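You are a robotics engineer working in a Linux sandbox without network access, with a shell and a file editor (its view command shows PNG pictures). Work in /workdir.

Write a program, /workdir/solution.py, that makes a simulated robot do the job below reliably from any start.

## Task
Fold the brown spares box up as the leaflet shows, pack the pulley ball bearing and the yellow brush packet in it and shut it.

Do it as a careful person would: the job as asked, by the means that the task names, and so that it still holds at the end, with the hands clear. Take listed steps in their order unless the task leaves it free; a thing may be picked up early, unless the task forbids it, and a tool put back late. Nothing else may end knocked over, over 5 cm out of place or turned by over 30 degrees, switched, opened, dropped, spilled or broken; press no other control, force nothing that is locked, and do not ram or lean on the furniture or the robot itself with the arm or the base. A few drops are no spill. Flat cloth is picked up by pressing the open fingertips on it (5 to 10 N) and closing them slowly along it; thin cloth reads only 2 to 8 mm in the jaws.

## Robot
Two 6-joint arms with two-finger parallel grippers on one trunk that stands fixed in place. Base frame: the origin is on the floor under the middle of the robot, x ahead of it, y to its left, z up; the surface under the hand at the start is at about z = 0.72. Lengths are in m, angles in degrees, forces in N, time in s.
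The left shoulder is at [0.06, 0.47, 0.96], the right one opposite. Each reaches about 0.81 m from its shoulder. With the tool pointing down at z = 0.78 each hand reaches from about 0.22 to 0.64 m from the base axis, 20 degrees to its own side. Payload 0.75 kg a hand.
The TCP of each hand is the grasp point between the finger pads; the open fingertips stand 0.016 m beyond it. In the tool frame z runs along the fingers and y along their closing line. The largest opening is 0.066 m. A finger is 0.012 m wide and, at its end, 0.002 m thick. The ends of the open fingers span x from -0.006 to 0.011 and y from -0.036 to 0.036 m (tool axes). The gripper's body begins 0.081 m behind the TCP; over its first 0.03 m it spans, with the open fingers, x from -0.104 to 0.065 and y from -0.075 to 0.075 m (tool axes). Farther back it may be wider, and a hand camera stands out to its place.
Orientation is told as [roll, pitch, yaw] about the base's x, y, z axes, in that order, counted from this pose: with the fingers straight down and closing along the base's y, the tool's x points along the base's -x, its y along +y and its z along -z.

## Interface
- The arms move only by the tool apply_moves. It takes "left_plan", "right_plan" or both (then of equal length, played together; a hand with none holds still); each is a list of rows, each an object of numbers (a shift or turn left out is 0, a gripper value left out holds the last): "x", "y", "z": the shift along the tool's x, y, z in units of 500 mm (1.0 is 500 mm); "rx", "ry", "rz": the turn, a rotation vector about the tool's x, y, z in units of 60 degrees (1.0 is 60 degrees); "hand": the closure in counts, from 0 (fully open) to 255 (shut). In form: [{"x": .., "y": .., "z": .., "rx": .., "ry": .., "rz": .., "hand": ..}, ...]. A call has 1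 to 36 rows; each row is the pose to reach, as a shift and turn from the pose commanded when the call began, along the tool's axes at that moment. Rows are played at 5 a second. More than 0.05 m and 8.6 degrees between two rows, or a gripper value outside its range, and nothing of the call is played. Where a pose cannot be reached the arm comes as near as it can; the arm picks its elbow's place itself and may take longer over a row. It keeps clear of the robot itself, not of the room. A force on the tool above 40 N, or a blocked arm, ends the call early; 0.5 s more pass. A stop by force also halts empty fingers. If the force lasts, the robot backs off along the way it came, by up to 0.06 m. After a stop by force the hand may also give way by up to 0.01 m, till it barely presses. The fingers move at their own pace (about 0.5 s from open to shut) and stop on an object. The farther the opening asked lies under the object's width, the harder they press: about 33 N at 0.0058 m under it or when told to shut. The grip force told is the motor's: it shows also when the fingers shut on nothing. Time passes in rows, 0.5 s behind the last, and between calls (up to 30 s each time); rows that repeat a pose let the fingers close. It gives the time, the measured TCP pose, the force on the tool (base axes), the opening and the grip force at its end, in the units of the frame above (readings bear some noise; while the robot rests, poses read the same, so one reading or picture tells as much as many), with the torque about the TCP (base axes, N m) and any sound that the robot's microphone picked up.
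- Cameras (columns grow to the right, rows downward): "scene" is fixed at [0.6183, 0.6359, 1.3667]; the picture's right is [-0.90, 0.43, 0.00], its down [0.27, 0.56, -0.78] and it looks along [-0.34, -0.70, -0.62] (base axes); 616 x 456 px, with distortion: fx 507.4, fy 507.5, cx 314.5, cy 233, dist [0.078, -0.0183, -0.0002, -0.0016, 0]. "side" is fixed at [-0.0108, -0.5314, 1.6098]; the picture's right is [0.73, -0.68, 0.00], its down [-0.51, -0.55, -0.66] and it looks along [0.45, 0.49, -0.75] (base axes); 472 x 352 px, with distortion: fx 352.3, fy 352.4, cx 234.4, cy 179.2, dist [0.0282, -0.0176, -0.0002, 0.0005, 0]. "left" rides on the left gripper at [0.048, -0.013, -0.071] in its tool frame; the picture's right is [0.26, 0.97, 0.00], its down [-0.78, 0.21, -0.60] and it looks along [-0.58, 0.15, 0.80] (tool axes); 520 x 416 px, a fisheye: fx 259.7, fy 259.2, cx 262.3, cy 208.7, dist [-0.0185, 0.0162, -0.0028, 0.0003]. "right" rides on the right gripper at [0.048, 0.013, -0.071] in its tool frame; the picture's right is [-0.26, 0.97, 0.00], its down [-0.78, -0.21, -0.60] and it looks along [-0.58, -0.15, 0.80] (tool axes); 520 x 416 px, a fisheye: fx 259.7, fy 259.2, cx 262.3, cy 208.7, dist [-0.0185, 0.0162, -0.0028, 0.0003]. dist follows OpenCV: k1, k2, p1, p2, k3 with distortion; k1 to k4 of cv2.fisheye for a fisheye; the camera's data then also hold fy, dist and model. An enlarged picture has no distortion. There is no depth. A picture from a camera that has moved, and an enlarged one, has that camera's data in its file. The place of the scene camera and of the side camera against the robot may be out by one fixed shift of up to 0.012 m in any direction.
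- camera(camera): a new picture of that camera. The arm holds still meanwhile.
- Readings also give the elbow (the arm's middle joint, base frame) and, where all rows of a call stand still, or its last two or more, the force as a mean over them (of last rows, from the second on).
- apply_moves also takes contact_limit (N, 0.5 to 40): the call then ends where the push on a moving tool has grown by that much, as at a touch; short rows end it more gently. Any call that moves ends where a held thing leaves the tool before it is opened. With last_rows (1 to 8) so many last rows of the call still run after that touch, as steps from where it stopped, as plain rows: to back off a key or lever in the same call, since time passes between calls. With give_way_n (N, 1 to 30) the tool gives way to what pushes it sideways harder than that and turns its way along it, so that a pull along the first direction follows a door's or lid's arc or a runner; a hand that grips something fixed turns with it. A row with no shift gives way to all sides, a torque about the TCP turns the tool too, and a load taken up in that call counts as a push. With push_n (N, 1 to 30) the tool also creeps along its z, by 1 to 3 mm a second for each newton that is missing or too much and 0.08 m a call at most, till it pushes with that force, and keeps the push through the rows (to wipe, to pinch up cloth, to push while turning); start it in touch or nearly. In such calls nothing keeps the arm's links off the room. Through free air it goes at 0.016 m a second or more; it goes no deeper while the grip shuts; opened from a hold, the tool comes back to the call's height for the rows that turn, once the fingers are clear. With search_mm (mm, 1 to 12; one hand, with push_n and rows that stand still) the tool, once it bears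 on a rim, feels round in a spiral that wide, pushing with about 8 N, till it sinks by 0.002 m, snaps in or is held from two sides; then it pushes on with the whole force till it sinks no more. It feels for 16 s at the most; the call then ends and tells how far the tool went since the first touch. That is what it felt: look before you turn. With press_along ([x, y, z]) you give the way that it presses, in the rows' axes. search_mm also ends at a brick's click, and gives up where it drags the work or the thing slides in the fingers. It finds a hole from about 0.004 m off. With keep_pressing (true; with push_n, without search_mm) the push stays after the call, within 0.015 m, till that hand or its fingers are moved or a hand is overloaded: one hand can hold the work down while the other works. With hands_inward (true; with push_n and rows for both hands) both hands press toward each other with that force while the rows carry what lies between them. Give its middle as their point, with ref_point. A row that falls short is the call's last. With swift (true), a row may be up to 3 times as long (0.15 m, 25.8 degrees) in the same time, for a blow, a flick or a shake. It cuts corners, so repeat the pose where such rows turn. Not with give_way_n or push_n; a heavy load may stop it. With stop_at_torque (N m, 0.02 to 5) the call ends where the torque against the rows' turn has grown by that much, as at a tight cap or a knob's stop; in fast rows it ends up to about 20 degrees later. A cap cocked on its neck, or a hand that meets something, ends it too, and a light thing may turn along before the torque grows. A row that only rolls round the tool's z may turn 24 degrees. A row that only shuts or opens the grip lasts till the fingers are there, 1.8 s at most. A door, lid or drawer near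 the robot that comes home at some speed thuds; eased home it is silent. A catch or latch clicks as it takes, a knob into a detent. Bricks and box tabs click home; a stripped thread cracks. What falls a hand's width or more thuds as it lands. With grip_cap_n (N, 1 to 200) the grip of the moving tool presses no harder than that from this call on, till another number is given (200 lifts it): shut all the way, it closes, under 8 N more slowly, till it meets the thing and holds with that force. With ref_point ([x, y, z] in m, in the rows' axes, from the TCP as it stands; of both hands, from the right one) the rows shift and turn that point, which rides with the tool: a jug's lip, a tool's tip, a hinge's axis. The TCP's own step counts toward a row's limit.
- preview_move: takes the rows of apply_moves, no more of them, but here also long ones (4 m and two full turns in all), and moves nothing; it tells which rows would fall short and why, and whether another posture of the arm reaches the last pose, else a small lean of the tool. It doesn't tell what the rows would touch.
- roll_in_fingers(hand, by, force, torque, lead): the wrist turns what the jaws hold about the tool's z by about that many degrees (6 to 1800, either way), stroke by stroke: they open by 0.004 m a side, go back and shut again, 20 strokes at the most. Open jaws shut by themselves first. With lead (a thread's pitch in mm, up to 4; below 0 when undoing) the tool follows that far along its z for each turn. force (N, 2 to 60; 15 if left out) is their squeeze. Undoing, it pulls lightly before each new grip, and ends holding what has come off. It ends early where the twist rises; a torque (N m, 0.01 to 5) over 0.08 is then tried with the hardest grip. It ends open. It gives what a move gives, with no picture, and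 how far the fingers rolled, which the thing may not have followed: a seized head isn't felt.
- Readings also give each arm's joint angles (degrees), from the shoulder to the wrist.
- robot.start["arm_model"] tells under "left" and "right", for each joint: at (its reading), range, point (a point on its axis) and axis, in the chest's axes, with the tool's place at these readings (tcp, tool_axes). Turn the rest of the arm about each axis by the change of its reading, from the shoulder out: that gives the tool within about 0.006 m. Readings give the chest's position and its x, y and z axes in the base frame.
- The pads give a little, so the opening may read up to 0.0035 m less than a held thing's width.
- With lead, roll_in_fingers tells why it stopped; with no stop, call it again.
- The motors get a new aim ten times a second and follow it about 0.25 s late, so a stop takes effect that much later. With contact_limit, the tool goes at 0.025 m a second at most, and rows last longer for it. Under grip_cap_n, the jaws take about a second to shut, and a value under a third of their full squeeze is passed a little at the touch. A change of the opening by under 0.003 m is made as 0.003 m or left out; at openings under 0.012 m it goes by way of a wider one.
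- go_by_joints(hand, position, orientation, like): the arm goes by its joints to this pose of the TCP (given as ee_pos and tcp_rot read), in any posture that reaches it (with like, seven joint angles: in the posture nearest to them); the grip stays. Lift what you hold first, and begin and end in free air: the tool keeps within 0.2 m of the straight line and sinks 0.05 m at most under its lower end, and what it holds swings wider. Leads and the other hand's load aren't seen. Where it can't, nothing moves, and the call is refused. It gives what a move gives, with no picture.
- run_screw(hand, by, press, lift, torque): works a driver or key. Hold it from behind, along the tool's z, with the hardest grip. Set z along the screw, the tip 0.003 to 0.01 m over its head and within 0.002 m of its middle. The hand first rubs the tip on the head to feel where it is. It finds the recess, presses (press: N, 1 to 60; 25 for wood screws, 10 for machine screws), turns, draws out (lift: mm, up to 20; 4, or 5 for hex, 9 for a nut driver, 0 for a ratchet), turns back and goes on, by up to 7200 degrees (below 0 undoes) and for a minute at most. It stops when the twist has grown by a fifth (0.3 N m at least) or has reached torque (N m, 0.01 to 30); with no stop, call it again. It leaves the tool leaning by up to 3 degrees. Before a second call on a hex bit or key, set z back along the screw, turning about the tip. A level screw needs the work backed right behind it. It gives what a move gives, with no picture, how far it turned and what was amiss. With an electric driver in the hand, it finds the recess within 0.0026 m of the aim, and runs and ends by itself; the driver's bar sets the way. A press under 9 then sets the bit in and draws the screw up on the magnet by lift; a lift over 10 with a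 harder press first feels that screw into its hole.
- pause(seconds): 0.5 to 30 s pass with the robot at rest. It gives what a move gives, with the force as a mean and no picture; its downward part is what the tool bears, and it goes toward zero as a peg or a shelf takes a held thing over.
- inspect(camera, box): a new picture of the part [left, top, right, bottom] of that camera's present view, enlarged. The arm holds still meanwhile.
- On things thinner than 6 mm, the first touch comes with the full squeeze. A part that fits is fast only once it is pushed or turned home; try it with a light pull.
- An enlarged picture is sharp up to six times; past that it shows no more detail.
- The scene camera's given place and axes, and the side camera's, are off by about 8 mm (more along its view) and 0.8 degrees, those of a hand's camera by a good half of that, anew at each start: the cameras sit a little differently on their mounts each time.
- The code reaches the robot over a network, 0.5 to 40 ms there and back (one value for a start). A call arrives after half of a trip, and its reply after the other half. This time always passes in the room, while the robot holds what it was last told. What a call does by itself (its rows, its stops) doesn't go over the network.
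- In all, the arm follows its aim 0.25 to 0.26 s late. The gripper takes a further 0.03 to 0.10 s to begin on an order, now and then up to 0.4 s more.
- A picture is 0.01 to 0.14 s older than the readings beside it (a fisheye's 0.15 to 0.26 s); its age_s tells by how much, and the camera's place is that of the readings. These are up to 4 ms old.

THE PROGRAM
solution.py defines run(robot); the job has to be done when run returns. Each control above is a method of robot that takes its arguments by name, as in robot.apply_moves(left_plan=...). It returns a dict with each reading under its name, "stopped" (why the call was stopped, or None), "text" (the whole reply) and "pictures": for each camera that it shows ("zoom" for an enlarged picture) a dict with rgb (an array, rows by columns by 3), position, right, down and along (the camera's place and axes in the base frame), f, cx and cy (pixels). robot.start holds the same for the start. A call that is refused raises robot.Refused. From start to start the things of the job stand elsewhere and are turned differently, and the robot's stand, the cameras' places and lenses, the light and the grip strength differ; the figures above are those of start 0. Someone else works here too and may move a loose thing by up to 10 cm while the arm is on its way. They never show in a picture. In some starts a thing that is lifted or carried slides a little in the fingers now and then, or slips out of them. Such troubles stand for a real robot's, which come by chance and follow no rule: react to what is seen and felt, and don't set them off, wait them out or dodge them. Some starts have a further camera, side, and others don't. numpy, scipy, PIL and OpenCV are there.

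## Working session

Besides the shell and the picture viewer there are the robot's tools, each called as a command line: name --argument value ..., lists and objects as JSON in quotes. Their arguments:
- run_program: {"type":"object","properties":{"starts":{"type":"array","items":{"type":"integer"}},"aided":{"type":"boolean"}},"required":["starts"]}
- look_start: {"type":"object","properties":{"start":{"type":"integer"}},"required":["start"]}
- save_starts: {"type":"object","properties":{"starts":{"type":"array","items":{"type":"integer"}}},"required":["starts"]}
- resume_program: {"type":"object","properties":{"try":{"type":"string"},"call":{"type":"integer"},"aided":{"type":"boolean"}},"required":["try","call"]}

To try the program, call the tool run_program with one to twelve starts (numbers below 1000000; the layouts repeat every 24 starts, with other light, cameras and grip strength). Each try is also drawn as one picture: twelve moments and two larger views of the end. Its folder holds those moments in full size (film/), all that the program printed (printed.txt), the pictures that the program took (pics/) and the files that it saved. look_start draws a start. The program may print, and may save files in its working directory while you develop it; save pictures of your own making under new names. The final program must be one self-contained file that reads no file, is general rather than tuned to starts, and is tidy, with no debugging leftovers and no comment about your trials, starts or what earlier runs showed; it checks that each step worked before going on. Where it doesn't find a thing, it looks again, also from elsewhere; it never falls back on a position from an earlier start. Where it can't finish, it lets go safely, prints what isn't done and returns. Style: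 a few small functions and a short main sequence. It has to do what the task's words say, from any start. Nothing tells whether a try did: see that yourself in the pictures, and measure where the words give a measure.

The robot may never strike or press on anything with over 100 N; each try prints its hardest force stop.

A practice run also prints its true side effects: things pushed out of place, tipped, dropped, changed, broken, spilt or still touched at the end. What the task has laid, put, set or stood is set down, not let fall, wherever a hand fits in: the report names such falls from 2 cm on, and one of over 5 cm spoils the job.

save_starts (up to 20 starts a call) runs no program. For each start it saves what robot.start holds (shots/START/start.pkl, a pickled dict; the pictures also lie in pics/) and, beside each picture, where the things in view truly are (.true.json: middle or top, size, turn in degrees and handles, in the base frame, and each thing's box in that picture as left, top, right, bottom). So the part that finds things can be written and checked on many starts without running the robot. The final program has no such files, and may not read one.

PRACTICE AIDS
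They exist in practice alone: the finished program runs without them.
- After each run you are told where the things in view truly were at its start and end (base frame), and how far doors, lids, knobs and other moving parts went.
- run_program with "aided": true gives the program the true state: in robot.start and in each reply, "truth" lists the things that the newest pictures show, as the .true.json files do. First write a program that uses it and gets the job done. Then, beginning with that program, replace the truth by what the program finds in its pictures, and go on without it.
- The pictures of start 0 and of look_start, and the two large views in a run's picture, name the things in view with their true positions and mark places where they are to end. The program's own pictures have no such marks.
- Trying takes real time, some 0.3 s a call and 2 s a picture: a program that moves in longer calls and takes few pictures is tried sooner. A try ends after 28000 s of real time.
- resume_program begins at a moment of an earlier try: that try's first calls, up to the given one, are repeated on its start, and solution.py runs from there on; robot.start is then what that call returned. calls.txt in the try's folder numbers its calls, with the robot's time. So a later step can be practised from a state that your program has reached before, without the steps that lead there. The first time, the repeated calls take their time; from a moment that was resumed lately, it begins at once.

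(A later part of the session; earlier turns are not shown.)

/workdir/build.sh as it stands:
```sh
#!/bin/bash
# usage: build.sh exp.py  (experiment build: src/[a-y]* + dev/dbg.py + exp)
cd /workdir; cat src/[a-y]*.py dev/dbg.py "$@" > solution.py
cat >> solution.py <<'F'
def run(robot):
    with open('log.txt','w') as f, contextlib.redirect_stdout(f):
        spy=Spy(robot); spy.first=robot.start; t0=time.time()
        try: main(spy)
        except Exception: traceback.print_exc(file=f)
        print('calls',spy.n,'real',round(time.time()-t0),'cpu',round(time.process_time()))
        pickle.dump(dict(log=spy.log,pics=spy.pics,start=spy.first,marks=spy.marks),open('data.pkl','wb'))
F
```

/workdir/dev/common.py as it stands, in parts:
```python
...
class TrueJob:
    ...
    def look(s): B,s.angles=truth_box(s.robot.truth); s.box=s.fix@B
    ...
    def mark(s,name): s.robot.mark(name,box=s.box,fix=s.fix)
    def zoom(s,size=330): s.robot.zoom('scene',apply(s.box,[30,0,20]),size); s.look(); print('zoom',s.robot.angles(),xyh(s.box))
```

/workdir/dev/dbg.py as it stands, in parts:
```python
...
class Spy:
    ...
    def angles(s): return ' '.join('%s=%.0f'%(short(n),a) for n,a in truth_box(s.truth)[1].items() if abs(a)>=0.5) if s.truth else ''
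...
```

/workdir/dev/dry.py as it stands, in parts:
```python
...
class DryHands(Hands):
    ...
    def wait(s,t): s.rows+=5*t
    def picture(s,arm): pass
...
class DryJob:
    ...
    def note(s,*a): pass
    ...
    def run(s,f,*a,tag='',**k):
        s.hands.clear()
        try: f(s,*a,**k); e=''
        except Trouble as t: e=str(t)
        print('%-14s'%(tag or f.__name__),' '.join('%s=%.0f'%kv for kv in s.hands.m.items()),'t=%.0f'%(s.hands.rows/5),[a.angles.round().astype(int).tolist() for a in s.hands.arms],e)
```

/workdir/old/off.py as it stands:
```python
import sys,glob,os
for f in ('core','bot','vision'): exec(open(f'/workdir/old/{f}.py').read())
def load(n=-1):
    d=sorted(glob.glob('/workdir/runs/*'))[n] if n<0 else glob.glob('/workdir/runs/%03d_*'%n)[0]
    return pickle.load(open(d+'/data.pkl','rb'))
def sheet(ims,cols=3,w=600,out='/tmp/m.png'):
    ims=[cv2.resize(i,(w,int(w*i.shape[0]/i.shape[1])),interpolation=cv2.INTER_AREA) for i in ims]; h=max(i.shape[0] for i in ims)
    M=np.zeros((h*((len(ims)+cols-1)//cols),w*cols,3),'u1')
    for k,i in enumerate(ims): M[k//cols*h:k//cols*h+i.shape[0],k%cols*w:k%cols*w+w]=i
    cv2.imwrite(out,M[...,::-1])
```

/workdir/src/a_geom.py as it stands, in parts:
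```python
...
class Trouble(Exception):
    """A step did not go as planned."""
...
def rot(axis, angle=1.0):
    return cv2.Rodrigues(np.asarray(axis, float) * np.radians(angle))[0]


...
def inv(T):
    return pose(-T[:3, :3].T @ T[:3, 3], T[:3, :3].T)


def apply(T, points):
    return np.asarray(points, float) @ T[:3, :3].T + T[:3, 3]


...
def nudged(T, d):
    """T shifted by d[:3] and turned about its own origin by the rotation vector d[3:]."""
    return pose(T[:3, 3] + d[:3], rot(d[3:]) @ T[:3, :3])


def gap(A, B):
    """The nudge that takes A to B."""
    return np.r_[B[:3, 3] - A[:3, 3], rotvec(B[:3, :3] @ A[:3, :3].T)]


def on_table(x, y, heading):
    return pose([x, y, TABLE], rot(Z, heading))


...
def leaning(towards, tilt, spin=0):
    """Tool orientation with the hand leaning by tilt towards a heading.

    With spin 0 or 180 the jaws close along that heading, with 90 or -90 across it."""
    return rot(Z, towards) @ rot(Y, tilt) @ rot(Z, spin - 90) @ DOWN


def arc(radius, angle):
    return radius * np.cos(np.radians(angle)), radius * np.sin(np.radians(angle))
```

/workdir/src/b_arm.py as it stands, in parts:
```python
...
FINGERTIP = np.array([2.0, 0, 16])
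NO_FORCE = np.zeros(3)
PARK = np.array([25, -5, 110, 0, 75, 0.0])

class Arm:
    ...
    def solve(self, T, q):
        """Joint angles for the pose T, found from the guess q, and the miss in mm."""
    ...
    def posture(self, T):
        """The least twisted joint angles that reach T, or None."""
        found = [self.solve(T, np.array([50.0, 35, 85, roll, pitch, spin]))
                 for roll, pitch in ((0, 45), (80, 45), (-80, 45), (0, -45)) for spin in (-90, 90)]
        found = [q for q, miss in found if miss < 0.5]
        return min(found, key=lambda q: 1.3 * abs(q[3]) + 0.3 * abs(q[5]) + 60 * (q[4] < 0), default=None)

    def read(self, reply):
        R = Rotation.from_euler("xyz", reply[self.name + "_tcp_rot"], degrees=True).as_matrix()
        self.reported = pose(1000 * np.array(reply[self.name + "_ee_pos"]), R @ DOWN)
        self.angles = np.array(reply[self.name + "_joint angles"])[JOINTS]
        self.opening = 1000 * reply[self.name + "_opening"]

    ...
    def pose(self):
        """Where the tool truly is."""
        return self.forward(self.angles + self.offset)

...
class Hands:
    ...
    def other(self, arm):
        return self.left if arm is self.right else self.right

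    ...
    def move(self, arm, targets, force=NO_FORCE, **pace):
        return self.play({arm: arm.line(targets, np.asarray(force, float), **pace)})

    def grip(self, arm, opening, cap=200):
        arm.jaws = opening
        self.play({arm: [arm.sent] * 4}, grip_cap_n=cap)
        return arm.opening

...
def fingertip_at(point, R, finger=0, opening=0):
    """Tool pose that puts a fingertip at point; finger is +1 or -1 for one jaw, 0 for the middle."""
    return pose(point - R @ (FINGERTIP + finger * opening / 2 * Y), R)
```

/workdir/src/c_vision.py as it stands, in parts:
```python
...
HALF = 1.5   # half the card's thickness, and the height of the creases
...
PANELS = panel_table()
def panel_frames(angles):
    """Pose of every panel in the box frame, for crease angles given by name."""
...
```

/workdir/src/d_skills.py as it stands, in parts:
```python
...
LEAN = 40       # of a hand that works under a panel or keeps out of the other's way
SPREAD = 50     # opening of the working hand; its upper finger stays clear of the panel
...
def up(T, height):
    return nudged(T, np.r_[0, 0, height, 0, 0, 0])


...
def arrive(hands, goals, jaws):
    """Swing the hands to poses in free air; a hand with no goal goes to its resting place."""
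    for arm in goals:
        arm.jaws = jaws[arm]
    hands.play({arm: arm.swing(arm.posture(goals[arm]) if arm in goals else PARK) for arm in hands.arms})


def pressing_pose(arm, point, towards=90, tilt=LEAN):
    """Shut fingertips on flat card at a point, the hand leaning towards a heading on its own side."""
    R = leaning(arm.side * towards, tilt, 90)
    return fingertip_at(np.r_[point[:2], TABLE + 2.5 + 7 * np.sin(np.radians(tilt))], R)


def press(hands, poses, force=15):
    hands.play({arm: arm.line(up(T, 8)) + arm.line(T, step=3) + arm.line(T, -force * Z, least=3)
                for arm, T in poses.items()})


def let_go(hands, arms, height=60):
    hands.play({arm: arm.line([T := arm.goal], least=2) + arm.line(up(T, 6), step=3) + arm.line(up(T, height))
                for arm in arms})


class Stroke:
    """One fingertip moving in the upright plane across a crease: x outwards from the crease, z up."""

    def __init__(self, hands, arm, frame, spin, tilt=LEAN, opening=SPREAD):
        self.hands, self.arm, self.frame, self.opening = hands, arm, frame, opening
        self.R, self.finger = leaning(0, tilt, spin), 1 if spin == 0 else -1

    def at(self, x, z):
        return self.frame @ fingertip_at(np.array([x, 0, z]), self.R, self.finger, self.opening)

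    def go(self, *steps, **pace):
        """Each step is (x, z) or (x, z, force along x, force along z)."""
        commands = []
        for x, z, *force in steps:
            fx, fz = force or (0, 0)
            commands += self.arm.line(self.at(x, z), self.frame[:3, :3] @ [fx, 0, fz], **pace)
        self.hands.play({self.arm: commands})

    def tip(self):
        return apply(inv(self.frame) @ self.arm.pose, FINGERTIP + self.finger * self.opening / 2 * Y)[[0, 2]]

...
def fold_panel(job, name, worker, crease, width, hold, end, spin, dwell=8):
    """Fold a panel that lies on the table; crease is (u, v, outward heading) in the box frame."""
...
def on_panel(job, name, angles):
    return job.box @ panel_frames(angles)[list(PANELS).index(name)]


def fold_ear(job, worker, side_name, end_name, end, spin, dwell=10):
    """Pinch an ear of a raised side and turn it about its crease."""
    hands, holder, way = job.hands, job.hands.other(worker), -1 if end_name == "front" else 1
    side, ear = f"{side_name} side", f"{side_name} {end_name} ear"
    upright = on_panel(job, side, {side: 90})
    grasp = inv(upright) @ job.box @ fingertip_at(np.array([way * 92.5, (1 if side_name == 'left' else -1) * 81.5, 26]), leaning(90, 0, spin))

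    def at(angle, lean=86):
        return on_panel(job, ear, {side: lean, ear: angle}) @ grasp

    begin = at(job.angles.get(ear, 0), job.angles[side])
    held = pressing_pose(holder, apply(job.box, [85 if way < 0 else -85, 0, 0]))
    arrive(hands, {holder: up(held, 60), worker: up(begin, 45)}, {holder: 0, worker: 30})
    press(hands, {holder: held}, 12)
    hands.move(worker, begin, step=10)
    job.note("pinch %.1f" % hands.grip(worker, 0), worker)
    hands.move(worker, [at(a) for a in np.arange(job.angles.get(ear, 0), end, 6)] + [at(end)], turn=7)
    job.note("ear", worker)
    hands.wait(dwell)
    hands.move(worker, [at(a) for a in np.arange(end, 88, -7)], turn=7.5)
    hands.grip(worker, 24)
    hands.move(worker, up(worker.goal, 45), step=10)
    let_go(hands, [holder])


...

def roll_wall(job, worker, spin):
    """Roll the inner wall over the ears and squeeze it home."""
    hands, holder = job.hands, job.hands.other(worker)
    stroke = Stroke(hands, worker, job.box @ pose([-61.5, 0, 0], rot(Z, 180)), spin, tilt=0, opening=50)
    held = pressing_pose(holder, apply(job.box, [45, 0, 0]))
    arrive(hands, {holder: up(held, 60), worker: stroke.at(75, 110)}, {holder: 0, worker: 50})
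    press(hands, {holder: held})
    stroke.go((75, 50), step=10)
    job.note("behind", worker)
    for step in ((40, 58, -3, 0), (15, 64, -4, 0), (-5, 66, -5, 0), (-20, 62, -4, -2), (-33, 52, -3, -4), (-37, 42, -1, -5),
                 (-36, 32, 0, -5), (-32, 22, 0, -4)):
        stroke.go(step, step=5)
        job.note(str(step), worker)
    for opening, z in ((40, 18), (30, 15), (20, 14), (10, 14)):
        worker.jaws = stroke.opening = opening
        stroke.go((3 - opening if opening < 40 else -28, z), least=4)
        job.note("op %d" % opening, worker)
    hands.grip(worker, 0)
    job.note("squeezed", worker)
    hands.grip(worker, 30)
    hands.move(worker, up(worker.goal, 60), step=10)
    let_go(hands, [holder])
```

```bash
cd /workdir && python - <<'E'
s=open('src/b_arm.py').read()
s=s.replace('''NO_FORCE = np.zeros(3)
''','''HAND_CORNERS = np.array([(x, y, z) for xs, ys, zs in (((-22, 22), (-75, 75), (-111, -81)),
                                                      ((-122, 65), (-25, 25), (-150, -90)))
                         for x in xs for y in ys for z in zs])
PLATFORM = 190, 835                                   # front and top of the robot's own deck
NO_FORCE = np.zeros(3)
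''')
s=s.replace('''    def read(self, reply):''','''    def ease(self, poses):
        """The least margin, in about degrees, that the arm keeps on its way through the poses."""
        q, margins = self.posture(poses[0]), []
        for T in poses if q is not None else ():
            q, miss = self.solve(T, q)
            x, _, z = apply(T, HAND_CORNERS).T
            deck = np.maximum(x - PLATFORM[0], z - PLATFORM[1]).min()
            margins += [*(q - self.limits[0]), *(self.limits[1] - q), abs(q[4]) - 10, (q[2] - 40) / 2,
                        deck / 2, 50 - 50 * miss]
        return min(margins, default=-999)

    def read(self, reply):''')
open('src/b_arm.py','w').write(s)
s=open('src/d_skills.py').read()
i=s.index("def fold_ear("); j=s.index("def roll_wall(")
s=s[:i]+'''def easiest(options):
    """Of options (arm, poses, ...), the one that its arm runs through with most to spare."""
    margins = [arm.ease(poses) for arm, poses, *_ in options]
    if max(margins) < 0:
        raise Trouble("no hand can get there")
    return options[int(np.argmax(margins))]


def between(A, B, count):
    return [nudged(A, gap(A, B) * share) for share in np.linspace(0, 1, count)]


def fold_ear(job, worker, ear, end, dwell=10):
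    """Pinch an ear of a raised side and turn it about its crease."""
    hands, holder, side = job.hands, job.hands.other(worker), PANELS[ear][0]
    (u, _), (_, v) = PANELS[ear][1], PANELS[side][1]
    turns = np.linspace(job.angles.get(ear, 0), end, 26)
    options = []
    for spin in (0, 180):
        upright = job.box @ fingertip_at(np.array([u + 34 * np.sign(u), v, 26]), leaning(90, 0, spin))
        grasp = inv(on_panel(job, side, {side: 90})) @ upright
        options.append((worker, [on_panel(job, ear, {side: 86, ear: a}) @ grasp for a in turns]))
    path = easiest(options)[1]
    held = pressing_pose(holder, apply(job.box, [-85 * np.sign(u), 0, 0]))
    arrive(hands, {holder: up(held, 60), worker: up(path[0], 45)}, {holder: 0, worker: 36})
    press(hands, {holder: held}, 12)
    hands.move(worker, path[0], step=10)
    job.note("pinch %.1f" % hands.grip(worker, 0), worker)
    hands.move(worker, path, turn=7.5)
    job.note("ear", worker)
    hands.wait(dwell)
    hands.move(worker, [T for T, a in zip(path, turns) if a > 85][::-1], turn=7.5)
    hands.grip(worker, 24)
    hands.move(worker, up(worker.goal, 45), step=10)
    let_go(hands, [holder])


def shift_box(job, goal):
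    """Slide the box to a goal by one of its raised sides."""
    hands, options = job.hands, []
    for side, v in (("left side", 82), ("right side", -82)):
        for tilt in (0, 18, -18) if job.angles.get(side, 0) > 70 else ():
            for spin in (90, -90):
                grasp = fingertip_at(np.array([tilt, v, 22]), leaning(0, tilt, spin))
                options += [(arm, [B @ grasp for B in between(job.box, goal, 5)]) for arm in hands.arms]
    arm, path = easiest(options)
    arrive(hands, {arm: up(path[0], 50)}, {arm: 36})
    hands.move(arm, path[0], step=10)
    job.note("pinch %.1f" % hands.grip(arm, 0), arm)
    hands.move(arm, path, step=10, turn=4)
    hands.grip(arm, 30)
    hands.move(arm, up(path[-1], 50), step=10)
    job.box = goal


'''+s[j:]
open('src/d_skills.py','w').write(s)
E
cat > /tmp/d1.py <<'E'
exec(open('/workdir/dev/dry.py').read())
j=DryJob(370,0,0,{'left side':85,'right side':85}); L,R=j.hands.arms
t=time.time(); j.run(shift_box,on_table(390,0,90)); print(time.time()-t)
j.run(fold_ear,L,'left back ear',150); j.run(fold_ear,R,'left front ear',150)
j.run(shift_box,on_table(335,0,90))
j.run(fold_ear,L,'right back ear',150); j.run(fold_ear,R,'right front ear',150)
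j.run(fold_panel,'front',R,(-61.5,0,180),82.5,(10,0),100,180)
j.run(fold_panel,'front',R,(-61.5,0,180),82.5,(10,0),100,0)
j.run(roll_wall,R,180)
j.run(roll_wall,R,0)
E
python /tmp/d1.py
```

```text
shift_box      hands=229 platform=41 leaflet=138 limit=20 q4=53 reach=532 table=116 card=76 t=15 [[62, 45, 69, 0, 66, 152], [25, -5, 110, 0, 75, 0]] 
1.7928767204284668
fold_ear       hands=39 platform=35 leaflet=24 limit=23 q4=32 reach=513 table=18 card=67 t=34 [[57, 38, 82, -4, 58, 59], [37, 33, 106, 68, 34, 70]] 
fold_ear       hands=39 platform=35 leaflet=54 limit=23 q4=32 reach=509 table=18 card=69 t=33 [[37, 33, 106, 68, 34, 70], [57, 38, 82, -4, 58, 59]] 
shift_box      hands=89 platform=114 leaflet=56 limit=11 q4=46 reach=564 table=82 card=68 t=12 [[47, 45, 71, 16, 51, 129], [25, -5, 110, 0, 75, 0]] 
fold_ear       hands=72 platform=70 leaflet=49 limit=12 q4=29 reach=566 table=18 card=67 t=35 [[50, 46, 66, 3, 70, 49], [42, 28, 116, 79, 29, 62]] 
fold_ear       hands=70 platform=70 leaflet=25 limit=12 q4=29 reach=567 table=18 card=69 t=36 [[42, 28, 116, 79, 29, 62], [50, 46, 66, 3, 70, 49]] 
   edge at [-0.  -1.3]
   rubbed to 50 [53.  64.7]
fold_panel     hands=36 platform=70 leaflet=7 limit=26 q4=25 reach=525 table=18 card=30 t=43 [[49, 35, 103, 70, 27, 79], [34, 21, 124, 75, 34, -31]] 
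   edge at [-0.  -1.3]
   rubbed to 60 [41.3 72.9]
fold_panel     hands=36 platform=21 leaflet=35 limit=4 q4=25 reach=427 table=18 card=30 t=48 [[49, 35, 103, 70, 27, 79], [34, 21, 125, 76, 33, 148]] 
roll_wall      hands=2 platform=48 leaflet=61 limit=17 q4=27 reach=546 table=18 card=44 t=35 [[46, 32, 110, 75, 28, 70], [57, 40, 78, 0, 62, 57]] 
roll_wall      hands=3 platform=27 leaflet=114 limit=18 q4=27 reach=544 table=18 card=44 t=35 [[46, 32, 110, 75, 28, 70], [57, 40, 79, 0, 62, -123]] 
```

```bash
cd /workdir && python - <<'E'
s=open('src/d_skills.py').read()
s=s.replace("""    def __init__(self, hands, arm, frame, spin, tilt=LEAN, opening=SPREAD):
        self.hands, self.arm, self.frame, self.opening = hands, arm, frame, opening
        self.R, self.finger = leaning(0, tilt, spin), 1 if spin == 0 else -1
""","""    def __init__(self, hands, arm, frame, spin, tilt=LEAN, opening=SPREAD, outer=True):
        self.hands, self.arm, self.frame, self.opening = hands, arm, frame, opening
        self.R, self.finger = leaning(0, tilt, spin), 1 if (spin == 0) == outer else -1
""")
s=s.replace("spin, tilt=0, opening=50)","spin, tilt=0, opening=50, outer=False)")
open('src/d_skills.py','w').write(s)
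E
cat > dev/e9.py <<'E'
def main(robot):
    job=TrueJob(robot,20,'sides'); h=job.hands; L,R=h.arms
    shift_box(job,on_table(385,0,90)); job.zoom()
    for a,e in((L,'left back ear'),(R,'left front ear')): fold_ear(job,a,e,150); job.look(); job.note('done',a); h.picture(a)
    shift_box(job,on_table(335,20,90)); job.zoom()
    for a,e in((L,'right back ear'),(R,'right front ear')): fold_ear(job,a,e,150); job.look(); job.note('done',a); h.picture(a)
    arrive(h,{},{}); job.zoom(); job.mark('ears')
    fold_panel(job,'front',R,(-61.5,0,180),82.5,(10,0),100,180,dwell=3); job.zoom(); h.picture(R); job.mark('front')
E
./build.sh dev/common.py dev/e9.py
```

```text
(no output)
```

resume_program --try "020_start3" --call 102 --aided true

```text
start 3: the program ran to its end; ended at 420 s after 83 calls; force stops 0; side effects: none; picture: runs/021_start3/film.png
truly, at the start (base frame, m): brown spares box middle [0.324, -0.033, 0.721], turned -92.0 degrees; pulley ball bearing middle [0.393, 0.183, 0.731], turned 169.0 degrees; brown spares box inside top [0.325, -0.033, 0.723], turned -92.0 degrees; yellow brush packet middle [0.416, -0.233, 0.731], turned -55.0 degrees; brown spares box right back ear middle [0.401, -0.136, 0.721], turned to 0.0 degrees (shut 90.0, open 0.0); brown spares box right side middle [0.32, -0.134, 0.721], turned to 0.0 degrees (shut 90.0, open 0.0); brown spares box right lid wing middle [0.48, -0.129, 0.721], turned to 0.0 degrees (shut 90.0, open 0.0); brown spares box left side middle [0.327, 0.068, 0.721], turned to 0.0 degrees (shut 90.0, open 0.0); brown spares box right front ear middle [0.238, -0.131, 0.721], turned to -0.0 degrees (shut 90.0, open 0.0); brown spares box left back ear middle [0.407, 0.065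, 0.721], turned to 0.0 degrees (shut 90.0, open 0.0); brown spares box back wall middle [0.405, -0.035, 0.721], turned to -0.0 degrees (shut 90.0, open 0.0); brown spares box left front ear middle [0.244, 0.071, 0.721], turned to -0.0 degrees (shut 90.0, open 0.0); brown spares box lid middle [0.481, -0.038, 0.721], turned to -0.0 degrees (shut 90.0, open 0.0); brown spares box left lid wing middle [0.486, 0.053, 0.721], turned to 0.0 degrees (shut 90.0, open 0.0); brown spares box front wall middle [0.242, -0.03, 0.721], turned to -0.0 degrees (shut 90.0, open 0.0); brown spares box wall top middle [0.219, -0.03, 0.721], turned to -0.0 degrees (shut 90.0, open 0.0)
truly, at the end (base frame, m): brown spares box middle [0.343, 0.022, 0.721], turned 1.0 degrees; pulley ball bearing middle [0.325, 0.38, 0.731], turned 169.0 degrees; brown spares box inside top [0.343, 0.023, 0.723], turned 1.0 degrees; yellow brush packet middle [0.323, -0.381, 0.731], turned -54.0 degrees; brown spares box left back ear middle [0.282, 0.08, 0.743], turned to 87.3 degrees (shut 90.0, open 0.0); brown spares box right back ear middle [0.403, 0.081, 0.742], turned to 90.3 degrees (shut 90.0, open 0.0); brown spares box back wall middle [0.342, 0.103, 0.721], turned to 0.0 degrees (shut 90.0, open 0.0); brown spares box left side middle [0.26, 0.021, 0.741], turned to 85.1 degrees (shut 90.0, open 0.0); brown spares box inner wall middle [0.345, -0.105, 0.722], turned to 0.5 degrees (shut 90.0, open 0.0); brown spares box right side middle [0.426, 0.023, 0.741], turned to 86.2 degrees (shut 90.0, open 0.0); brown spares box wall top middle [0.345, -0.082, 0.722], turned to 0.3 degrees (shut 90.0, open 0.0); brown spares box left front ear middle [0.285, -0.038, 0.743], turned to 87.3 degrees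 (shut 90.0, open 0.0); brown spares box right front ear middle [0.403, -0.036, 0.742], turned to 90.3 degrees (shut 90.0, open 0.0); brown spares box front wall middle [0.345, -0.06, 0.722], turned to 0.1 degrees (shut 90.0, open 0.0); brown spares box lid middle [0.341, 0.179, 0.722], turned to 0.2 degrees (shut 90.0, open 0.0); brown spares box left lid wing middle [0.25, 0.18, 0.722], turned to 0.1 degrees (shut 90.0, open 0.0)
truly, parts that move: brown spares box right back ear turns from 90 (shut) to 0 (open) degrees: 0 at the start, -29.4 to 151.7 on the way, 90.3 at the end; brown spares box right side turns from 90 (shut) to 0 (open) degrees: 0 at the start, 0 to 146.8 on the way, 86.2 at the end; brown spares box right lid wing turns from 90 (shut) to 0 (open) degrees: 0 at the start, 0 to 0.1 on the way, 0.1 at the end; brown spares box left side turns from 90 (shut) to 0 (open) degrees: 0 at the start, 0 to 143.8 on the way, 85.1 at the end; brown spares box right front ear turns from 90 (shut) to 0 (open) degrees: -0 at the start, -29.4 to 151.6 on the way, 90.3 at the end; brown spares box left back ear turns from 90 (shut) to 0 (open) degrees: 0 at the start, -22.1 to 150.1 on the way, 87.3 at the end; brown spares box back wall turns from 90 (shut) to 0 (open) degrees: -0 at the start, -0.1 to 0.8 on the way, 0 at the end; brown spares box left front ear turns from 90 (shut) to 0 (open) degrees: -0 at the start, -22.1 to 150.2 on the way, 87.3 at the end
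```

```bash
cd /workdir && cat $(ls -d runs/* | tail -1)/log.txt
```

```text
#105 pinch 1.7 l err [ 0.8  0.3 -0.1] F [ 0. -0.  5.] op 1.7 LS=90 LFE=-8 LBE=-8 RS=86 RFE=-13 RBE=-13 box (array([375.,   2.,   0.]), 0)
zoom LS=85 LFE=-8 LBE=-8 RS=86 RFE=-13 RBE=-13 [384.5   1.1  89.2]
#113 pinch 1.7 l err [ 1.4 -0.9 -0.2] F [1. 1. 5.] op 1.7 rim=0 LS=86 LFE=-8 LBE=-8 RS=86 RFE=-13 RBE=-13 box (array([388.,   1.,  89.]), 0)
#114 ear l err [-0.5 -2.1  0.7] F [5. 4. 3.] op 1.7 rim=1 LS=86 LFE=-8 LBE=150 RS=86 RFE=-13 RBE=-13 box (array([388.,   1.,  89.]), 0)
#119 done l err [-0.4 -2.9  0.3] F [-1. -0. -7.] op 23.8 rim=1 LS=85 LFE=-8 LBE=87 RS=86 RFE=-13 RBE=-13 box (array([388.,   2.,  89.]), 0)
#125 pinch 1.9 r err [-1.5 -0.9 -1.7] F [ 1. -1.  7.] op 1.9 rim=1 LS=85 LFE=-9 LBE=87 RS=86 RFE=-13 RBE=-13 box (array([388.,   1.,  89.]), 0)
#126 ear r err [-2.9 -1.6  0.3] F [-12.   6.   4.] op 1.7 rim=1 back=1 LS=87 LFE=150 LBE=87 RS=86 RFE=-13 RBE=-13 box (array([389.,   1.,  89.]), 1)
#131 done r err [-0.3 -0.7  0.5] F [ 1. -0. -6.] op 23.8 rim=1 LS=85 LFE=87 LBE=87 RS=86 RFE=-13 RBE=-13 box (array([390.,   1.,  89.]), 0)
#136 pinch 1.7 r err [-1. -2. -1.] F [-9. 10.  4.] op 1.7 rim=1 LS=85 LFE=87 LBE=87 RS=90 RFE=-13 RBE=-13 box (array([392.,   1.,  89.]), 0)
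zoom rim=1 LS=85 LFE=87 LBE=87 RS=87 RFE=-13 RBE=-13 [336.4  20.9  90.2]
#144 pinch 1.7 l err [-1.9 -2.  -1.1] F [-5. -6.  3.] op 1.7 rim=1 LS=85 LFE=87 LBE=87 RS=86 RFE=-13 RBE=-12 box (array([341.,  22.,  90.]), 0)
#145 ear l err [ 5.  -2.5 -0.8] F [16. 13.  2.] op 1.7 rim=1 LS=85 LFE=87 LBE=87 RS=86 RFE=-13 RBE=151 box (array([339.,  23.,  91.]), 0)
#150 done l err [ 1.5 -2.1  0.5] F [-0. -1. -6.] op 23.8 rim=1 LS=85 LFE=87 LBE=87 RS=86 RFE=-13 RBE=90 box (array([341.,  23.,  90.]), 0)
#156 pinch 1.7 r err [-0.4  0.5  0.2] F [-1.  1.  5.] op 1.7 rim=1 LS=85 LFE=87 LBE=87 RS=86 RFE=-13 RBE=90 box (array([341.,  22.,  90.]), 0)
#157 ear r err [-3.7 -2.4  0.8] F [-18.  14.   5.] op 1.7 rim=1 LS=85 LFE=87 LBE=87 RS=86 RFE=151 RBE=90 box (array([341.,  22.,  90.]), 0)
#162 done r err [-0.5 -2.8  0.7] F [ 2. -2. -7.] op 23.8 rim=1 LS=85 LFE=87 LBE=87 RS=86 RFE=90 RBE=90 box (array([342.,  22.,  91.]), 0)
zoom rim=1 LS=85 LFE=87 LBE=87 RS=86 RFE=90 RBE=90 [338.4  21.9  91.2]
MARK ears call 166
   edge at [1. 1.]
   rubbed to 40 [43.4 56. ]
#176 rubbed r err [-0.6  0.4 -1.1] F [ 1. -2.  3.] op 49.8 inner=0 LS=85 LFE=87 LBE=87 RS=86 RFE=90 RBE=90 box (array([343.,  22.,  91.]), 0)
zoom inner=0 LS=85 LFE=87 LBE=87 RS=86 RFE=90 RBE=90 [339.4  21.9  91.2]
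MARK front call 185
calls 185 real 228 cpu 6
```

```bash
cd /workdir && cat > dev/e9.py <<'E'
def main(robot):
    job=TrueJob(robot,21,'ears'); h=job.hands; L,R=h.arms
    s=Stroke(h,R,job.box@pose([-61.5,0,0],rot(Z,180)),180); held=pressing_pose(L,apply(job.box,[10,0,0])); w=82.5
    arrive(h,{L:up(held,60),R:s.at(w+20,70)},{L:0,R:50}); press(h,{L:held})
    for push in (9,5):
        s.go((w+6,10)); s.go((w+6,0),step=3); print(s.tip().round(1)); s.go((w,0,-push,0),least=6); job.note(str(s.tip().round(1)),R)
        for a in (1,2,3.5,5,8,12,16,20,25,30,35,40):
            x,z=arc(w,a); s.go((x,z+HALF,*np.add(arc(-push,a),arc(2,a+90))),least=3); job.note('%.1f '%a+str(s.tip().round(1)),R)
            if a==5 and s.tip()[0]<72: break
        s.go((w+10,60),(w+14,25)); job.note('out',R); job.look()
        if job.angles['front']>5: break
    job.zoom()
E
./build.sh dev/common.py dev/e9.py
```

```text
(no output)
```

resume_program --try "021_start3" --call 166 --aided true

```text
start 3: the program ran to its end; ended at 427 s after 35 calls; force stops 0; side effects: spares box is still touched; picture: runs/022_start3/film.png
truly, at the start (base frame, m): brown spares box middle [0.324, -0.033, 0.721], turned -92.0 degrees; pulley ball bearing middle [0.393, 0.183, 0.731], turned 169.0 degrees; brown spares box inside top [0.325, -0.033, 0.723], turned -92.0 degrees; yellow brush packet middle [0.416, -0.233, 0.731], turned -55.0 degrees; brown spares box right back ear middle [0.401, -0.136, 0.721], turned to 0.0 degrees (shut 90.0, open 0.0); brown spares box right side middle [0.32, -0.134, 0.721], turned to 0.0 degrees (shut 90.0, open 0.0); brown spares box right lid wing middle [0.48, -0.129, 0.721], turned to 0.0 degrees (shut 90.0, open 0.0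); brown spares box left side middle [0.327, 0.068, 0.721], turned to 0.0 degrees (shut 90.0, open 0.0); brown spares box right front ear middle [0.238, -0.131, 0.721], turned to -0.0 degrees (shut 90.0, open 0.0); brown spares box left back ear middle [0.407, 0.065, 0.721], turned to 0.0 degrees (shut 90.0, open 0.0); brown spares box back wall middle [0.405, -0.035, 0.721], turned to -0.0 degrees (shut 90.0, open 0.0); brown spares box left front ear middle [0.244, 0.071, 0.721], turned to -0.0 degrees (shut 90.0, open 0.0); brown spares box lid middle [0.481, -0.038, 0.721], turned to -0.0 degrees (shut 90.0, open 0.0); brown spares box left lid wing middle [0.486, 0.053, 0.721], turned to 0.0 degrees (shut 90.0, open 0.0); brown spares box front wall middle [0.242, -0.03, 0.721], turned to -0.0 degrees (shut 90.0, open 0.0); brown spares box wall top middle [0.219, -0.03, 0.721], turned to -0.0 degrees (shut 90.0, open 0.0)
truly, at the end (base frame, m): brown spares box middle [0.344, 0.023, 0.721], turned 1.0 degrees; pulley ball bearing middle [0.325, 0.38, 0.731], turned 169.0 degrees; brown spares box inside top [0.344, 0.024, 0.723], turned 1.0 degrees; yellow brush packet middle [0.323, -0.381, 0.731], turned -54.0 degrees; brown spares box inner wall middle [0.346, -0.102, 0.736], turned to 0.5 degrees (shut 90.0, open 0.0); brown spares box wall top middle [0.345, -0.081, 0.731], turned to 0.2 degrees (shut 90.0, open 0.0); brown spares box back wall middle [0.343, 0.104, 0.721], turned to 0.1 degrees (shut 90.0, open 0.0); brown spares box left back ear middle [0.282, 0.081, 0.743], turned to 87.3 degrees (shut 90.0, open 0.0); brown spares box right back ear middle [0.403, 0.082, 0.742], turned to 90.3 degrees (shut 90.0, open 0.0); brown spares box front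 wall middle [0.345, -0.058, 0.726], turned to 12.5 degrees (shut 90.0, open 0.0); brown spares box left side middle [0.261, 0.021, 0.741], turned to 85.1 degrees (shut 90.0, open 0.0); brown spares box right side middle [0.427, 0.024, 0.741], turned to 86.2 degrees (shut 90.0, open 0.0); brown spares box left front ear middle [0.286, -0.038, 0.743], turned to 87.3 degrees (shut 90.0, open 0.0); brown spares box right front ear middle [0.403, -0.035, 0.742], turned to 90.3 degrees (shut 90.0, open 0.0); brown spares box lid middle [0.341, 0.18, 0.722], turned to 0.3 degrees (shut 90.0, open 0.0); brown spares box left lid wing middle [0.25, 0.181, 0.722], turned to 0.1 degrees (shut 90.0, open 0.0)
truly, parts that move: brown spares box right back ear turns from 90 (shut) to 0 (open) degrees: 0 at the start, -13.1 to 151.7 on the way, 90.3 at the end; brown spares box right side turns from 90 (shut) to 0 (open) degrees: 0 at the start, 0 to 89.8 on the way, 86.2 at the end; brown spares box right lid wing turns from 90 (shut) to 0 (open) degrees: 0 at the start, 0 to 0.1 on the way, 0.1 at the end; brown spares box left side turns from 90 (shut) to 0 (open) degrees: 0 at the start, 0 to 89.7 on the way, 85.1 at the end; brown spares box right front ear turns from 90 (shut) to 0 (open) degrees: -0 at the start, -13.1 to 151.6 on the way, 90.3 at the end; brown spares box left back ear turns from 90 (shut) to 0 (open) degrees: 0 at the start, -8.5 to 150.1 on the way, 87.3 at the end; brown spares box back wall turns from 90 (shut) to 0 (open) degrees: -0 at the start, -0.1 to 0.8 on the way, 0.1 at the end; brown spares box left front ear turns from 90 (shut) to 0 (open) degrees: -0 at the start, -9.1 to 150.2 on the way, 87.3 at the end
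```

```bash
cd /workdir && cat $(ls -d runs/* | tail -1)/log.txt | sed 's/LS=.*box/box/'
```

```text
[88.1  2.4]
#171 [82.8  2.3] r err [-0.4 -3.4  2.4] F [-23.   3.  16.] op 50.9 rim=0 box (array([343.,  23.,  91.]), 0)
#172 1.0 [82.7  3.8] r err [-0.2 -2.9  0.9] F [ -9.  -7. -10.] op 51.1 front=1 rim=0 box (array([343.,  23.,  91.]), 0)
#173 2.0 [82.9  4.9] r err [-0.5 -3.2  0.5] F [ -7. -11. -10.] op 51.1 front=1 rim=0 box (array([343.,  23.,  91.]), 0)
#174 3.5 [82.6  6.7] r err [-0.4 -3.4  0.3] F [ -7. -12. -10.] op 51.1 front=2 rim=1 box (array([343.,  23.,  91.]), 0)
#175 5.0 [83.1  8.3] r err [-0.9 -2.2 -0.3] F [ -7. -10. -10.] op 50.9 front=3 rim=2 inner=2 box (array([343.,  23.,  91.]), 0)
#176 8.0 [61.2 16. ] r err [20.3 22.5  3.2] F [ 3. -2. -8.] op 49.8 rim=1 inner=1 box (array([343.,  23.,  91.]), 0)
#177 12.0 [60.7 21.8] r err [19.8 22.5  3.4] F [ 4. -3. -8.] op 49.8 rim=1 inner=1 box (array([343.,  23.,  91.]), 0)
#178 16.0 [61.1 25.5] r err [18.1 23.   1.4] F [ 0. -0. -8.] op 49.8 rim=1 inner=1 box (array([344.,  23.,  91.]), 0)
#179 20.0 [57.2 33.6] r err [20.2 19.8  4.1] F [-1. -0. -7.] op 49.8 rim=1 inner=1 box (array([344.,  23.,  91.]), 0)
#180 25.0 [54.  39.9] r err [20.6 19.7  3.7] F [ 0. -1. -7.] op 49.8 rim=1 inner=1 box (array([344.,  23.,  91.]), 0)
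#181 30.0 [52.  45.2] r err [19.3 19.5  2.6] F [ 1. -2. -8.] op 49.8 rim=1 inner=1 box (array([344.,  23.,  91.]), 0)
#182 35.0 [50.5 49.1] r err [17.  19.3  0.4] F [-0. -0. -8.] op 49.8 rim=1 inner=1 box (array([344.,  23.,  91.]), 0)
#183 40.0 [47.6 53.5] r err [15.5 20.  -0.9] F [ 0.  0. -7.] op 49.8 rim=1 inner=1 box (array([344.,  23.,  91.]), 0)
#184 out r err [-2.6  2.  -2.5] F [-0. -1.  4.] op 49.8 rim=1 inner=1 box (array([344.,  23.,  91.]), 0)
[89.1  1.7]
#187 [79.1  2.4] r err [ 3.3 -0.2  2.5] F [-9.  3.  7.] op 50.0 front=4 rim=2 inner=1 box (array([344.,  23.,  91.]), 0)
#188 1.0 [73.5  6.1] r err [8.8 4.4 3.3] F [  2.  -6. -11.] op 50.2 front=7 rim=3 inner=3 box (array([344.,  23.,  91.]), 0)
#189 2.0 [74.   6.7] r err [8.4 5.9 2.4] F [  3.  -5. -11.] op 50.0 front=8 rim=4 inner=3 box (array([344.,  23.,  91.]), 0)
#190 3.5 [73.6  8.3] r err [8.7 6.7 1.9] F [  4.  -8. -10.] op 50.0 front=8 rim=4 inner=3 box (array([344.,  23.,  91.]), 0)
#191 5.0 [73.8  9.9] r err [8.3 7.  1.3] F [  4.  -8. -10.] op 50.0 front=9 rim=4 inner=3 box (array([344.,  23.,  91.]), 0)
#192 8.0 [72.8 13.8] r err [8.8 6.9 1. ] F [  4.  -7. -10.] op 50.0 front=10 rim=5 inner=4 box (array([344.,  23.,  91.]), 0)
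#193 12.0 [72.5 18.7] r err [8.2 8.6 0.2] F [  4.  -6. -11.] op 50.0 front=13 rim=6 inner=5 box (array([344.,  23.,  91.]), 0)
#194 16.0 [71.9 23.1] r err [ 7.4 11.3 -1.2] F [-0. -2. -9.] op 50.2 front=15 rim=7 inner=6 box (array([344.,  23.,  91.]), 0)
#195 20.0 [69.4 28.2] r err [ 8.1 11.1 -1.6] F [ -2.   0. -10.] op 50.2 front=18 rim=8 inner=7 box (array([344.,  23.,  91.]), 0)
#196 25.0 [65.6 36. ] r err [ 9.2 10.7 -0.3] F [  0.  -1. -11.] op 50.2 front=24 rim=8 inner=7 box (array([344.,  23.,  91.]), 0)
#197 30.0 [62.7 40.9] r err [ 8.8 11.1 -1.8] F [-1. -1. -9.] op 50.2 front=28 rim=8 inner=7 box (array([344.,  23.,  91.]), 0)
#198 35.0 [58.8 48.1] r err [ 8.8 11.3 -0.7] F [-1. -2. -9.] op 50.2 front=33 rim=8 inner=7 box (array([344.,  23.,  91.]), 0)
#199 40.0 [55.9 52.1] r err [ 7.4 11.4 -2.5] F [-2.  0. -9.] op 50.2 front=37 rim=8 inner=7 box (array([344.,  23.,  91.]), 0)
#200 out r err [-3.6  2.3 -3.9] F [-0. -0.  5.] op 49.8 front=12 inner=0 box (array([344.,  23.,  91.]), 0)
zoom front=12 inner=0 LS=85 LFE=87 LBE=87 RS=86 RFE=90 RBE=90 [340.4  22.9  91.2]
calls 201 real 59 cpu 1
```

```bash
cd /workdir && cat > dev/e9.py <<'E'
def main(robot):
    job=TrueJob(robot,21,'ears'); h=job.hands; L,R=h.arms
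    s=Stroke(h,R,job.box@pose([-61.5,0,0],rot(Z,180)),180); held=pressing_pose(L,apply(job.box,[10,0,0])); w=82.5
    arrive(h,{L:up(held,60),R:s.at(w+20,70)},{L:0,R:50}); press(h,{L:held})
    def say(t):
        job.look(); F=panel_frames(job.angles)[list(PANELS).index('inner')]; e=apply(F,[-144,0,1.5])
        print(t,s.tip().round(1),'edge',np.round([-61.5-e[0],e[2]],1),[job.angles[k] for k in('front','rim','inner')],'lat %.1f'%apply(inv(s.frame)@R.pose,FINGERTIP)[1],robot.last['right_force'])
    for push in (5,5):
        s.go((w+6,10)); s.go((w+6,0),step=3); say('land'); s.go((w,0,-9,0),least=6); say('push'); s.go((w,0,-push,0),least=3); say('ease')
        for a in (2,4,6,8,10,13,16,20,25,30,35,40):
            x,z=arc(w,a); s.go((x,z+HALF,*np.add(arc(-push,a),arc(1,a+90))),least=3); say(a)
            if a==10 and job.angles['front']+job.angles['rim']<3: break
        s.go((w+10,60),(w+14,25)); say('out')
        if job.angles['front']>5: break
    arrive(h,{},{})
E
./build.sh dev/common.py dev/e9.py
```

```text
(no output)
```

resume_program --try "021_start3" --call 166 --aided true

```text
start 3: the program ran to its end; ended at 428 s after 37 calls; force stops 0; side effects: spares box is still touched; picture: runs/023_start3/film.png
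truly, at the start (base frame, m): brown spares box middle [0.324, -0.033, 0.721], turned -92.0 degrees; pulley ball bearing middle [0.393, 0.183, 0.731], turned 169.0 degrees; brown spares box inside top [0.325, -0.033, 0.723], turned -92.0 degrees; yellow brush packet middle [0.416, -0.233, 0.731], turned -55.0 degrees; brown spares box right back ear middle [0.401, -0.136, 0.721], turned to 0.0 degrees (shut 90.0, open 0.0); brown spares box right side middle [0.32, -0.134, 0.721], turned to 0.0 degrees (shut 90.0, open 0.0); brown spares box right lid wing middle [0.48, -0.129, 0.721], turned to 0.0 degrees (shut 90.0, open 0.0); brown spares box left side middle [0.327, 0.068, 0.721], turned to 0.0 degrees (shut 90.0, open 0.0); brown spares box right front ear middle [0.238, -0.131, 0.721], turned to -0.0 degrees (shut 90.0, open 0.0); brown spares box left back ear middle [0.407, 0.065, 0.721], turned to 0.0 degrees (shut 90.0, open 0.0); brown spares box back wall middle [0.405, -0.035, 0.721], turned to -0.0 degrees (shut 90.0, open 0.0); brown spares box left front ear middle [0.244, 0.071, 0.721], turned to -0.0 degrees (shut 90.0, open 0.0); brown spares box lid middle [0.481, -0.038, 0.721], turned to -0.0 degrees (shut 90.0, open 0.0); brown spares box left lid wing middle [0.486, 0.053, 0.721], turned to 0.0 degrees (shut 90.0, open 0.0); brown spares box front wall middle [0.242, -0.03, 0.721], turned to -0.0 degrees (shut 90.0, open 0.0); brown spares box wall top middle [0.219, -0.03, 0.721], turned to -0.0 degrees (shut 90.0, open 0.0)
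truly, at the end (base frame, m): brown spares box middle [0.344, 0.023, 0.721], turned 1.0 degrees; pulley ball bearing middle [0.325, 0.38, 0.731], turned 169.0 degrees; brown spares box inside top [0.344, 0.024, 0.723], turned 1.0 degrees; yellow brush packet middle [0.323, -0.381, 0.731], turned -54.0 degrees; brown spares box inner wall middle [0.345, -0.103, 0.735], turned to 0.6 degrees (shut 90.0, open 0.0); brown spares box back wall middle [0.343, 0.104, 0.721], turned to 0.1 degrees (shut 90.0, open 0.0); brown spares box wall top middle [0.345, -0.081, 0.73], turned to 0.3 degrees (shut 90.0, open 0.0); brown spares box left back ear middle [0.282, 0.081, 0.743], turned to 87.3 degrees (shut 90.0, open 0.0); brown spares box right back ear middle [0.403, 0.082, 0.742], turned to 90.3 degrees (shut 90.0, open 0.0); brown spares box front wall middle [0.345, -0.058, 0.726], turned to 12.0 degrees (shut 90.0, open 0.0); brown spares box left side middle [0.26, 0.022, 0.741], turned to 85.1 degrees (shut 90.0, open 0.0); brown spares box right side middle [0.426, 0.024, 0.741], turned to 86.2 degrees (shut 90.0, open 0.0); brown spares box left front ear middle [0.285, -0.037, 0.743], turned to 87.3 degrees (shut 90.0, open 0.0); brown spares box right front ear middle [0.403, -0.035, 0.742], turned to 90.3 degrees (shut 90.0, open 0.0); brown spares box lid middle [0.341, 0.18, 0.722], turned to 0.3 degrees (shut 90.0, open 0.0); brown spares box left lid wing middle [0.25, 0.181, 0.722], turned to 0.1 degrees (shut 90.0, open 0.0)
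truly, parts that move: brown spares box right back ear turns from 90 (shut) to 0 (open) degrees: 0 at the start, 0 to 90.4 on the way, 90.3 at the end; brown spares box right side turns from 90 (shut) to 0 (open) degrees: 0 at the start, 0 to 86.2 on the way, 86.2 at the end; brown spares box right lid wing turns from 90 (shut) to 0 (open) degrees: 0 at the start, 0 to 0.1 on the way, 0.1 at the end; brown spares box left side turns from 90 (shut) to 0 (open) degrees: 0 at the start, 0 to 85.1 on the way, 85.1 at the end; brown spares box right front ear turns from 90 (shut) to 0 (open) degrees: -0 at the start, -0 to 90.4 on the way, 90.3 at the end; brown spares box left back ear turns from 90 (shut) to 0 (open) degrees: 0 at the start, 0 to 87.4 on the way, 87.3 at the end; brown spares box back wall turns from 90 (shut) to 0 (open) degrees: -0 at the start, -0 to 0.2 on the way, 0.1 at the end; brown spares box left front ear turns from 90 (shut) to 0 (open) degrees: -0 at the start, -0 to 87.3 on the way, 87.3 at the end
```

```bash
cd /workdir && cat $(ls -d runs/* | tail -1)/log.txt | sed 's/LS=.*box/box/'
```

```text
land [87.3  2. ] edge [82.5  2. ] [0.0, 0.6, -0.0] lat 0.5 [-6.5, -8.8, 15.1]
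push [83.8  2.2] edge [82.5  2. ] [0.0, 0.6, -0.0] lat 2.7 [-6.9, -23.4, 17.4]
ease [83.4  2.5] edge [82.5  2. ] [-0.0, 0.6, -0.0] lat 3.2 [-2.3, -14.7, 13.1]
2 [83.6  3.7] edge [82.5  3.5] [1.1, 0.6, -0.0] lat 2.7 [9.3, -1.4, -10.6]
4 [82.9  5.7] edge [82.5  3.9] [1.3, 0.6, 0.1] lat -0.7 [6.6, -2.7, -10.2]
6 [82.8  8.1] edge [82.4  4.6] [1.3, 1.0, 0.8] lat -0.5 [8.0, -2.1, -10.4]
8 [82.3 11.7] edge [82.2  8.4] [3.1, 1.9, 1.5] lat -0.8 [4.5, -2.4, -9.2]
10 [82.6 12.6] edge [82. 10.] [3.4, 2.8, 2.4] lat -1.2 [6.7, -1.4, -10.6]
13 [81.7 18.4] edge [81.2 15.2] [6.0, 4.0, 3.4] lat -0.9 [5.2, -1.6, -8.2]
16 [80.5 23. ] edge [80.1 20. ] [8.3, 5.2, 4.4] lat -1.0 [3.0, -3.7, -8.9]
20 [77.9 28.3] edge [78.1 25.4] [9.0, 8.6, 7.9] lat -1.1 [0.4, -7.4, -5.6]
25 [75.  34.5] edge [75.5 31.7] [11.9, 10.7, 9.6] lat -1.0 [1.0, -7.2, -6.7]
30 [72.6 40. ] edge [72.7 36.9] [14.4, 12.5, 11.2] lat -0.7 [0.2, -6.5, -6.4]
35 [68.4 46.2] edge [68.8 43.6] [19.2, 13.3, 11.9] lat -0.8 [1.1, -7.0, -6.6]
40 [64.1 52.1] edge [64.8 49.4] [23.7, 13.8, 12.4] lat -0.7 [1.2, -6.1, -6.1]
out [98.5 21.5] edge [82.4  6.1] [4.4, -1.4, -1.0] lat -2.1 [1.8, 1.8, 4.0]
land [87.7  2.1] edge [82.4  6.1] [4.4, -1.4, -1.0] lat -0.4 [-8.5, -10.5, 16.7]
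push [67.5  2.8] edge [80.7 18.3] [10.5, 1.6, 1.0] lat -12.0 [-3.1, -6.9, 4.4]
ease [67.   1.6] edge [80.6 19.2] [10.8, 1.8, 1.4] lat -13.7 [-6.0, -1.5, 4.0]
2 [69.9  6.9] edge [80.3 20.2] [11.5, 1.8, 1.5] lat -9.7 [6.9, 5.3, -10.6]
4 [71.2  8.9] edge [80.2 20.6] [11.8, 1.8, 1.5] lat -11.0 [6.1, 4.5, -10.2]
6 [71.2 10.7] edge [79.9 21.9] [12.5, 2.1, 1.6] lat -11.0 [6.7, 5.3, -9.3]
8 [71.3 12.6] edge [79.3 23.9] [13.5, 2.6, 2.0] lat -11.6 [5.9, 4.3, -10.8]
10 [70.7 16.7] edge [78.5 26.5] [14.9, 3.2, 2.5] lat -10.7 [6.4, 3.8, -11.7]
13 [70.5 20.1] edge [77.5 29.4] [16.4, 3.9, 3.0] lat -11.5 [7.4, 5.6, -10.5]
16 [71.  22.2] edge [76.7 31.4] [17.5, 4.3, 3.4] lat -12.0 [2.2, 1.7, -9.8]
20 [69.6 26.8] edge [74.9 35.5] [19.7, 5.3, 4.3] lat -11.4 [0.2, -0.5, -8.4]
25 [66.5 34.4] edge [71.  42.7] [24.1, 6.8, 5.5] lat -10.7 [1.3, 0.6, -10.0]
30 [64.4 39.6] edge [68.2 47.1] [27.3, 7.3, 5.9] lat -10.9 [0.3, 0.0, -9.4]
35 [61.1 46.1] edge [64.3 52.3] [31.7, 7.4, 6.1] lat -10.9 [1.1, -0.3, -11.2]
40 [57.4 50.8] edge [60.2 57.1] [36.1, 7.4, 6.1] lat -11.0 [-0.2, -1.1, -9.4]
out [99.  24.9] edge [80.6 19.2] [12.0, 0.3, 0.6] lat -1.4 [1.8, 0.8, 4.6]
Traceback (most recent call last):
  File "solution.py", line 767, in run
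    try: main(spy)
         ~~~~^^^^^
  File "solution.py", line 763, in main
    arrive(h,{},{})
    ~~~~~~^^^^^^^^^
  File "solution.py", line 500, in arrive
    hands.play({arm: arm.swing(arm.posture(goals[arm]) if arm in goals else PARK) for arm in hands.arms})
    ~~~~~~~~~~^^^^^^^^^^^^^^^^^^^^^^^^^^^^^^^^^^^^^^^^^^^^^^^^^^^^^^^^^^^^^^^^^^^^^^^^^^^^^^^^^^^^^^^^^^^
  File "solution.py", line 252, in play
    reply = self.take(self.robot.apply_moves(**plans, **options))
                      ~~~~~~~~~~~~~~~~~~~~~~^^^^^^^^^^^^^^^^^^^^
  File "solution.py", line 700, in call
    r=getattr(s.r,name)(**kw); s.n+=1; s.note(r,name,kw); return r
Refused: row 1 steps farther than a row can; nothing moved
calls 202 real 54 cpu 1
```

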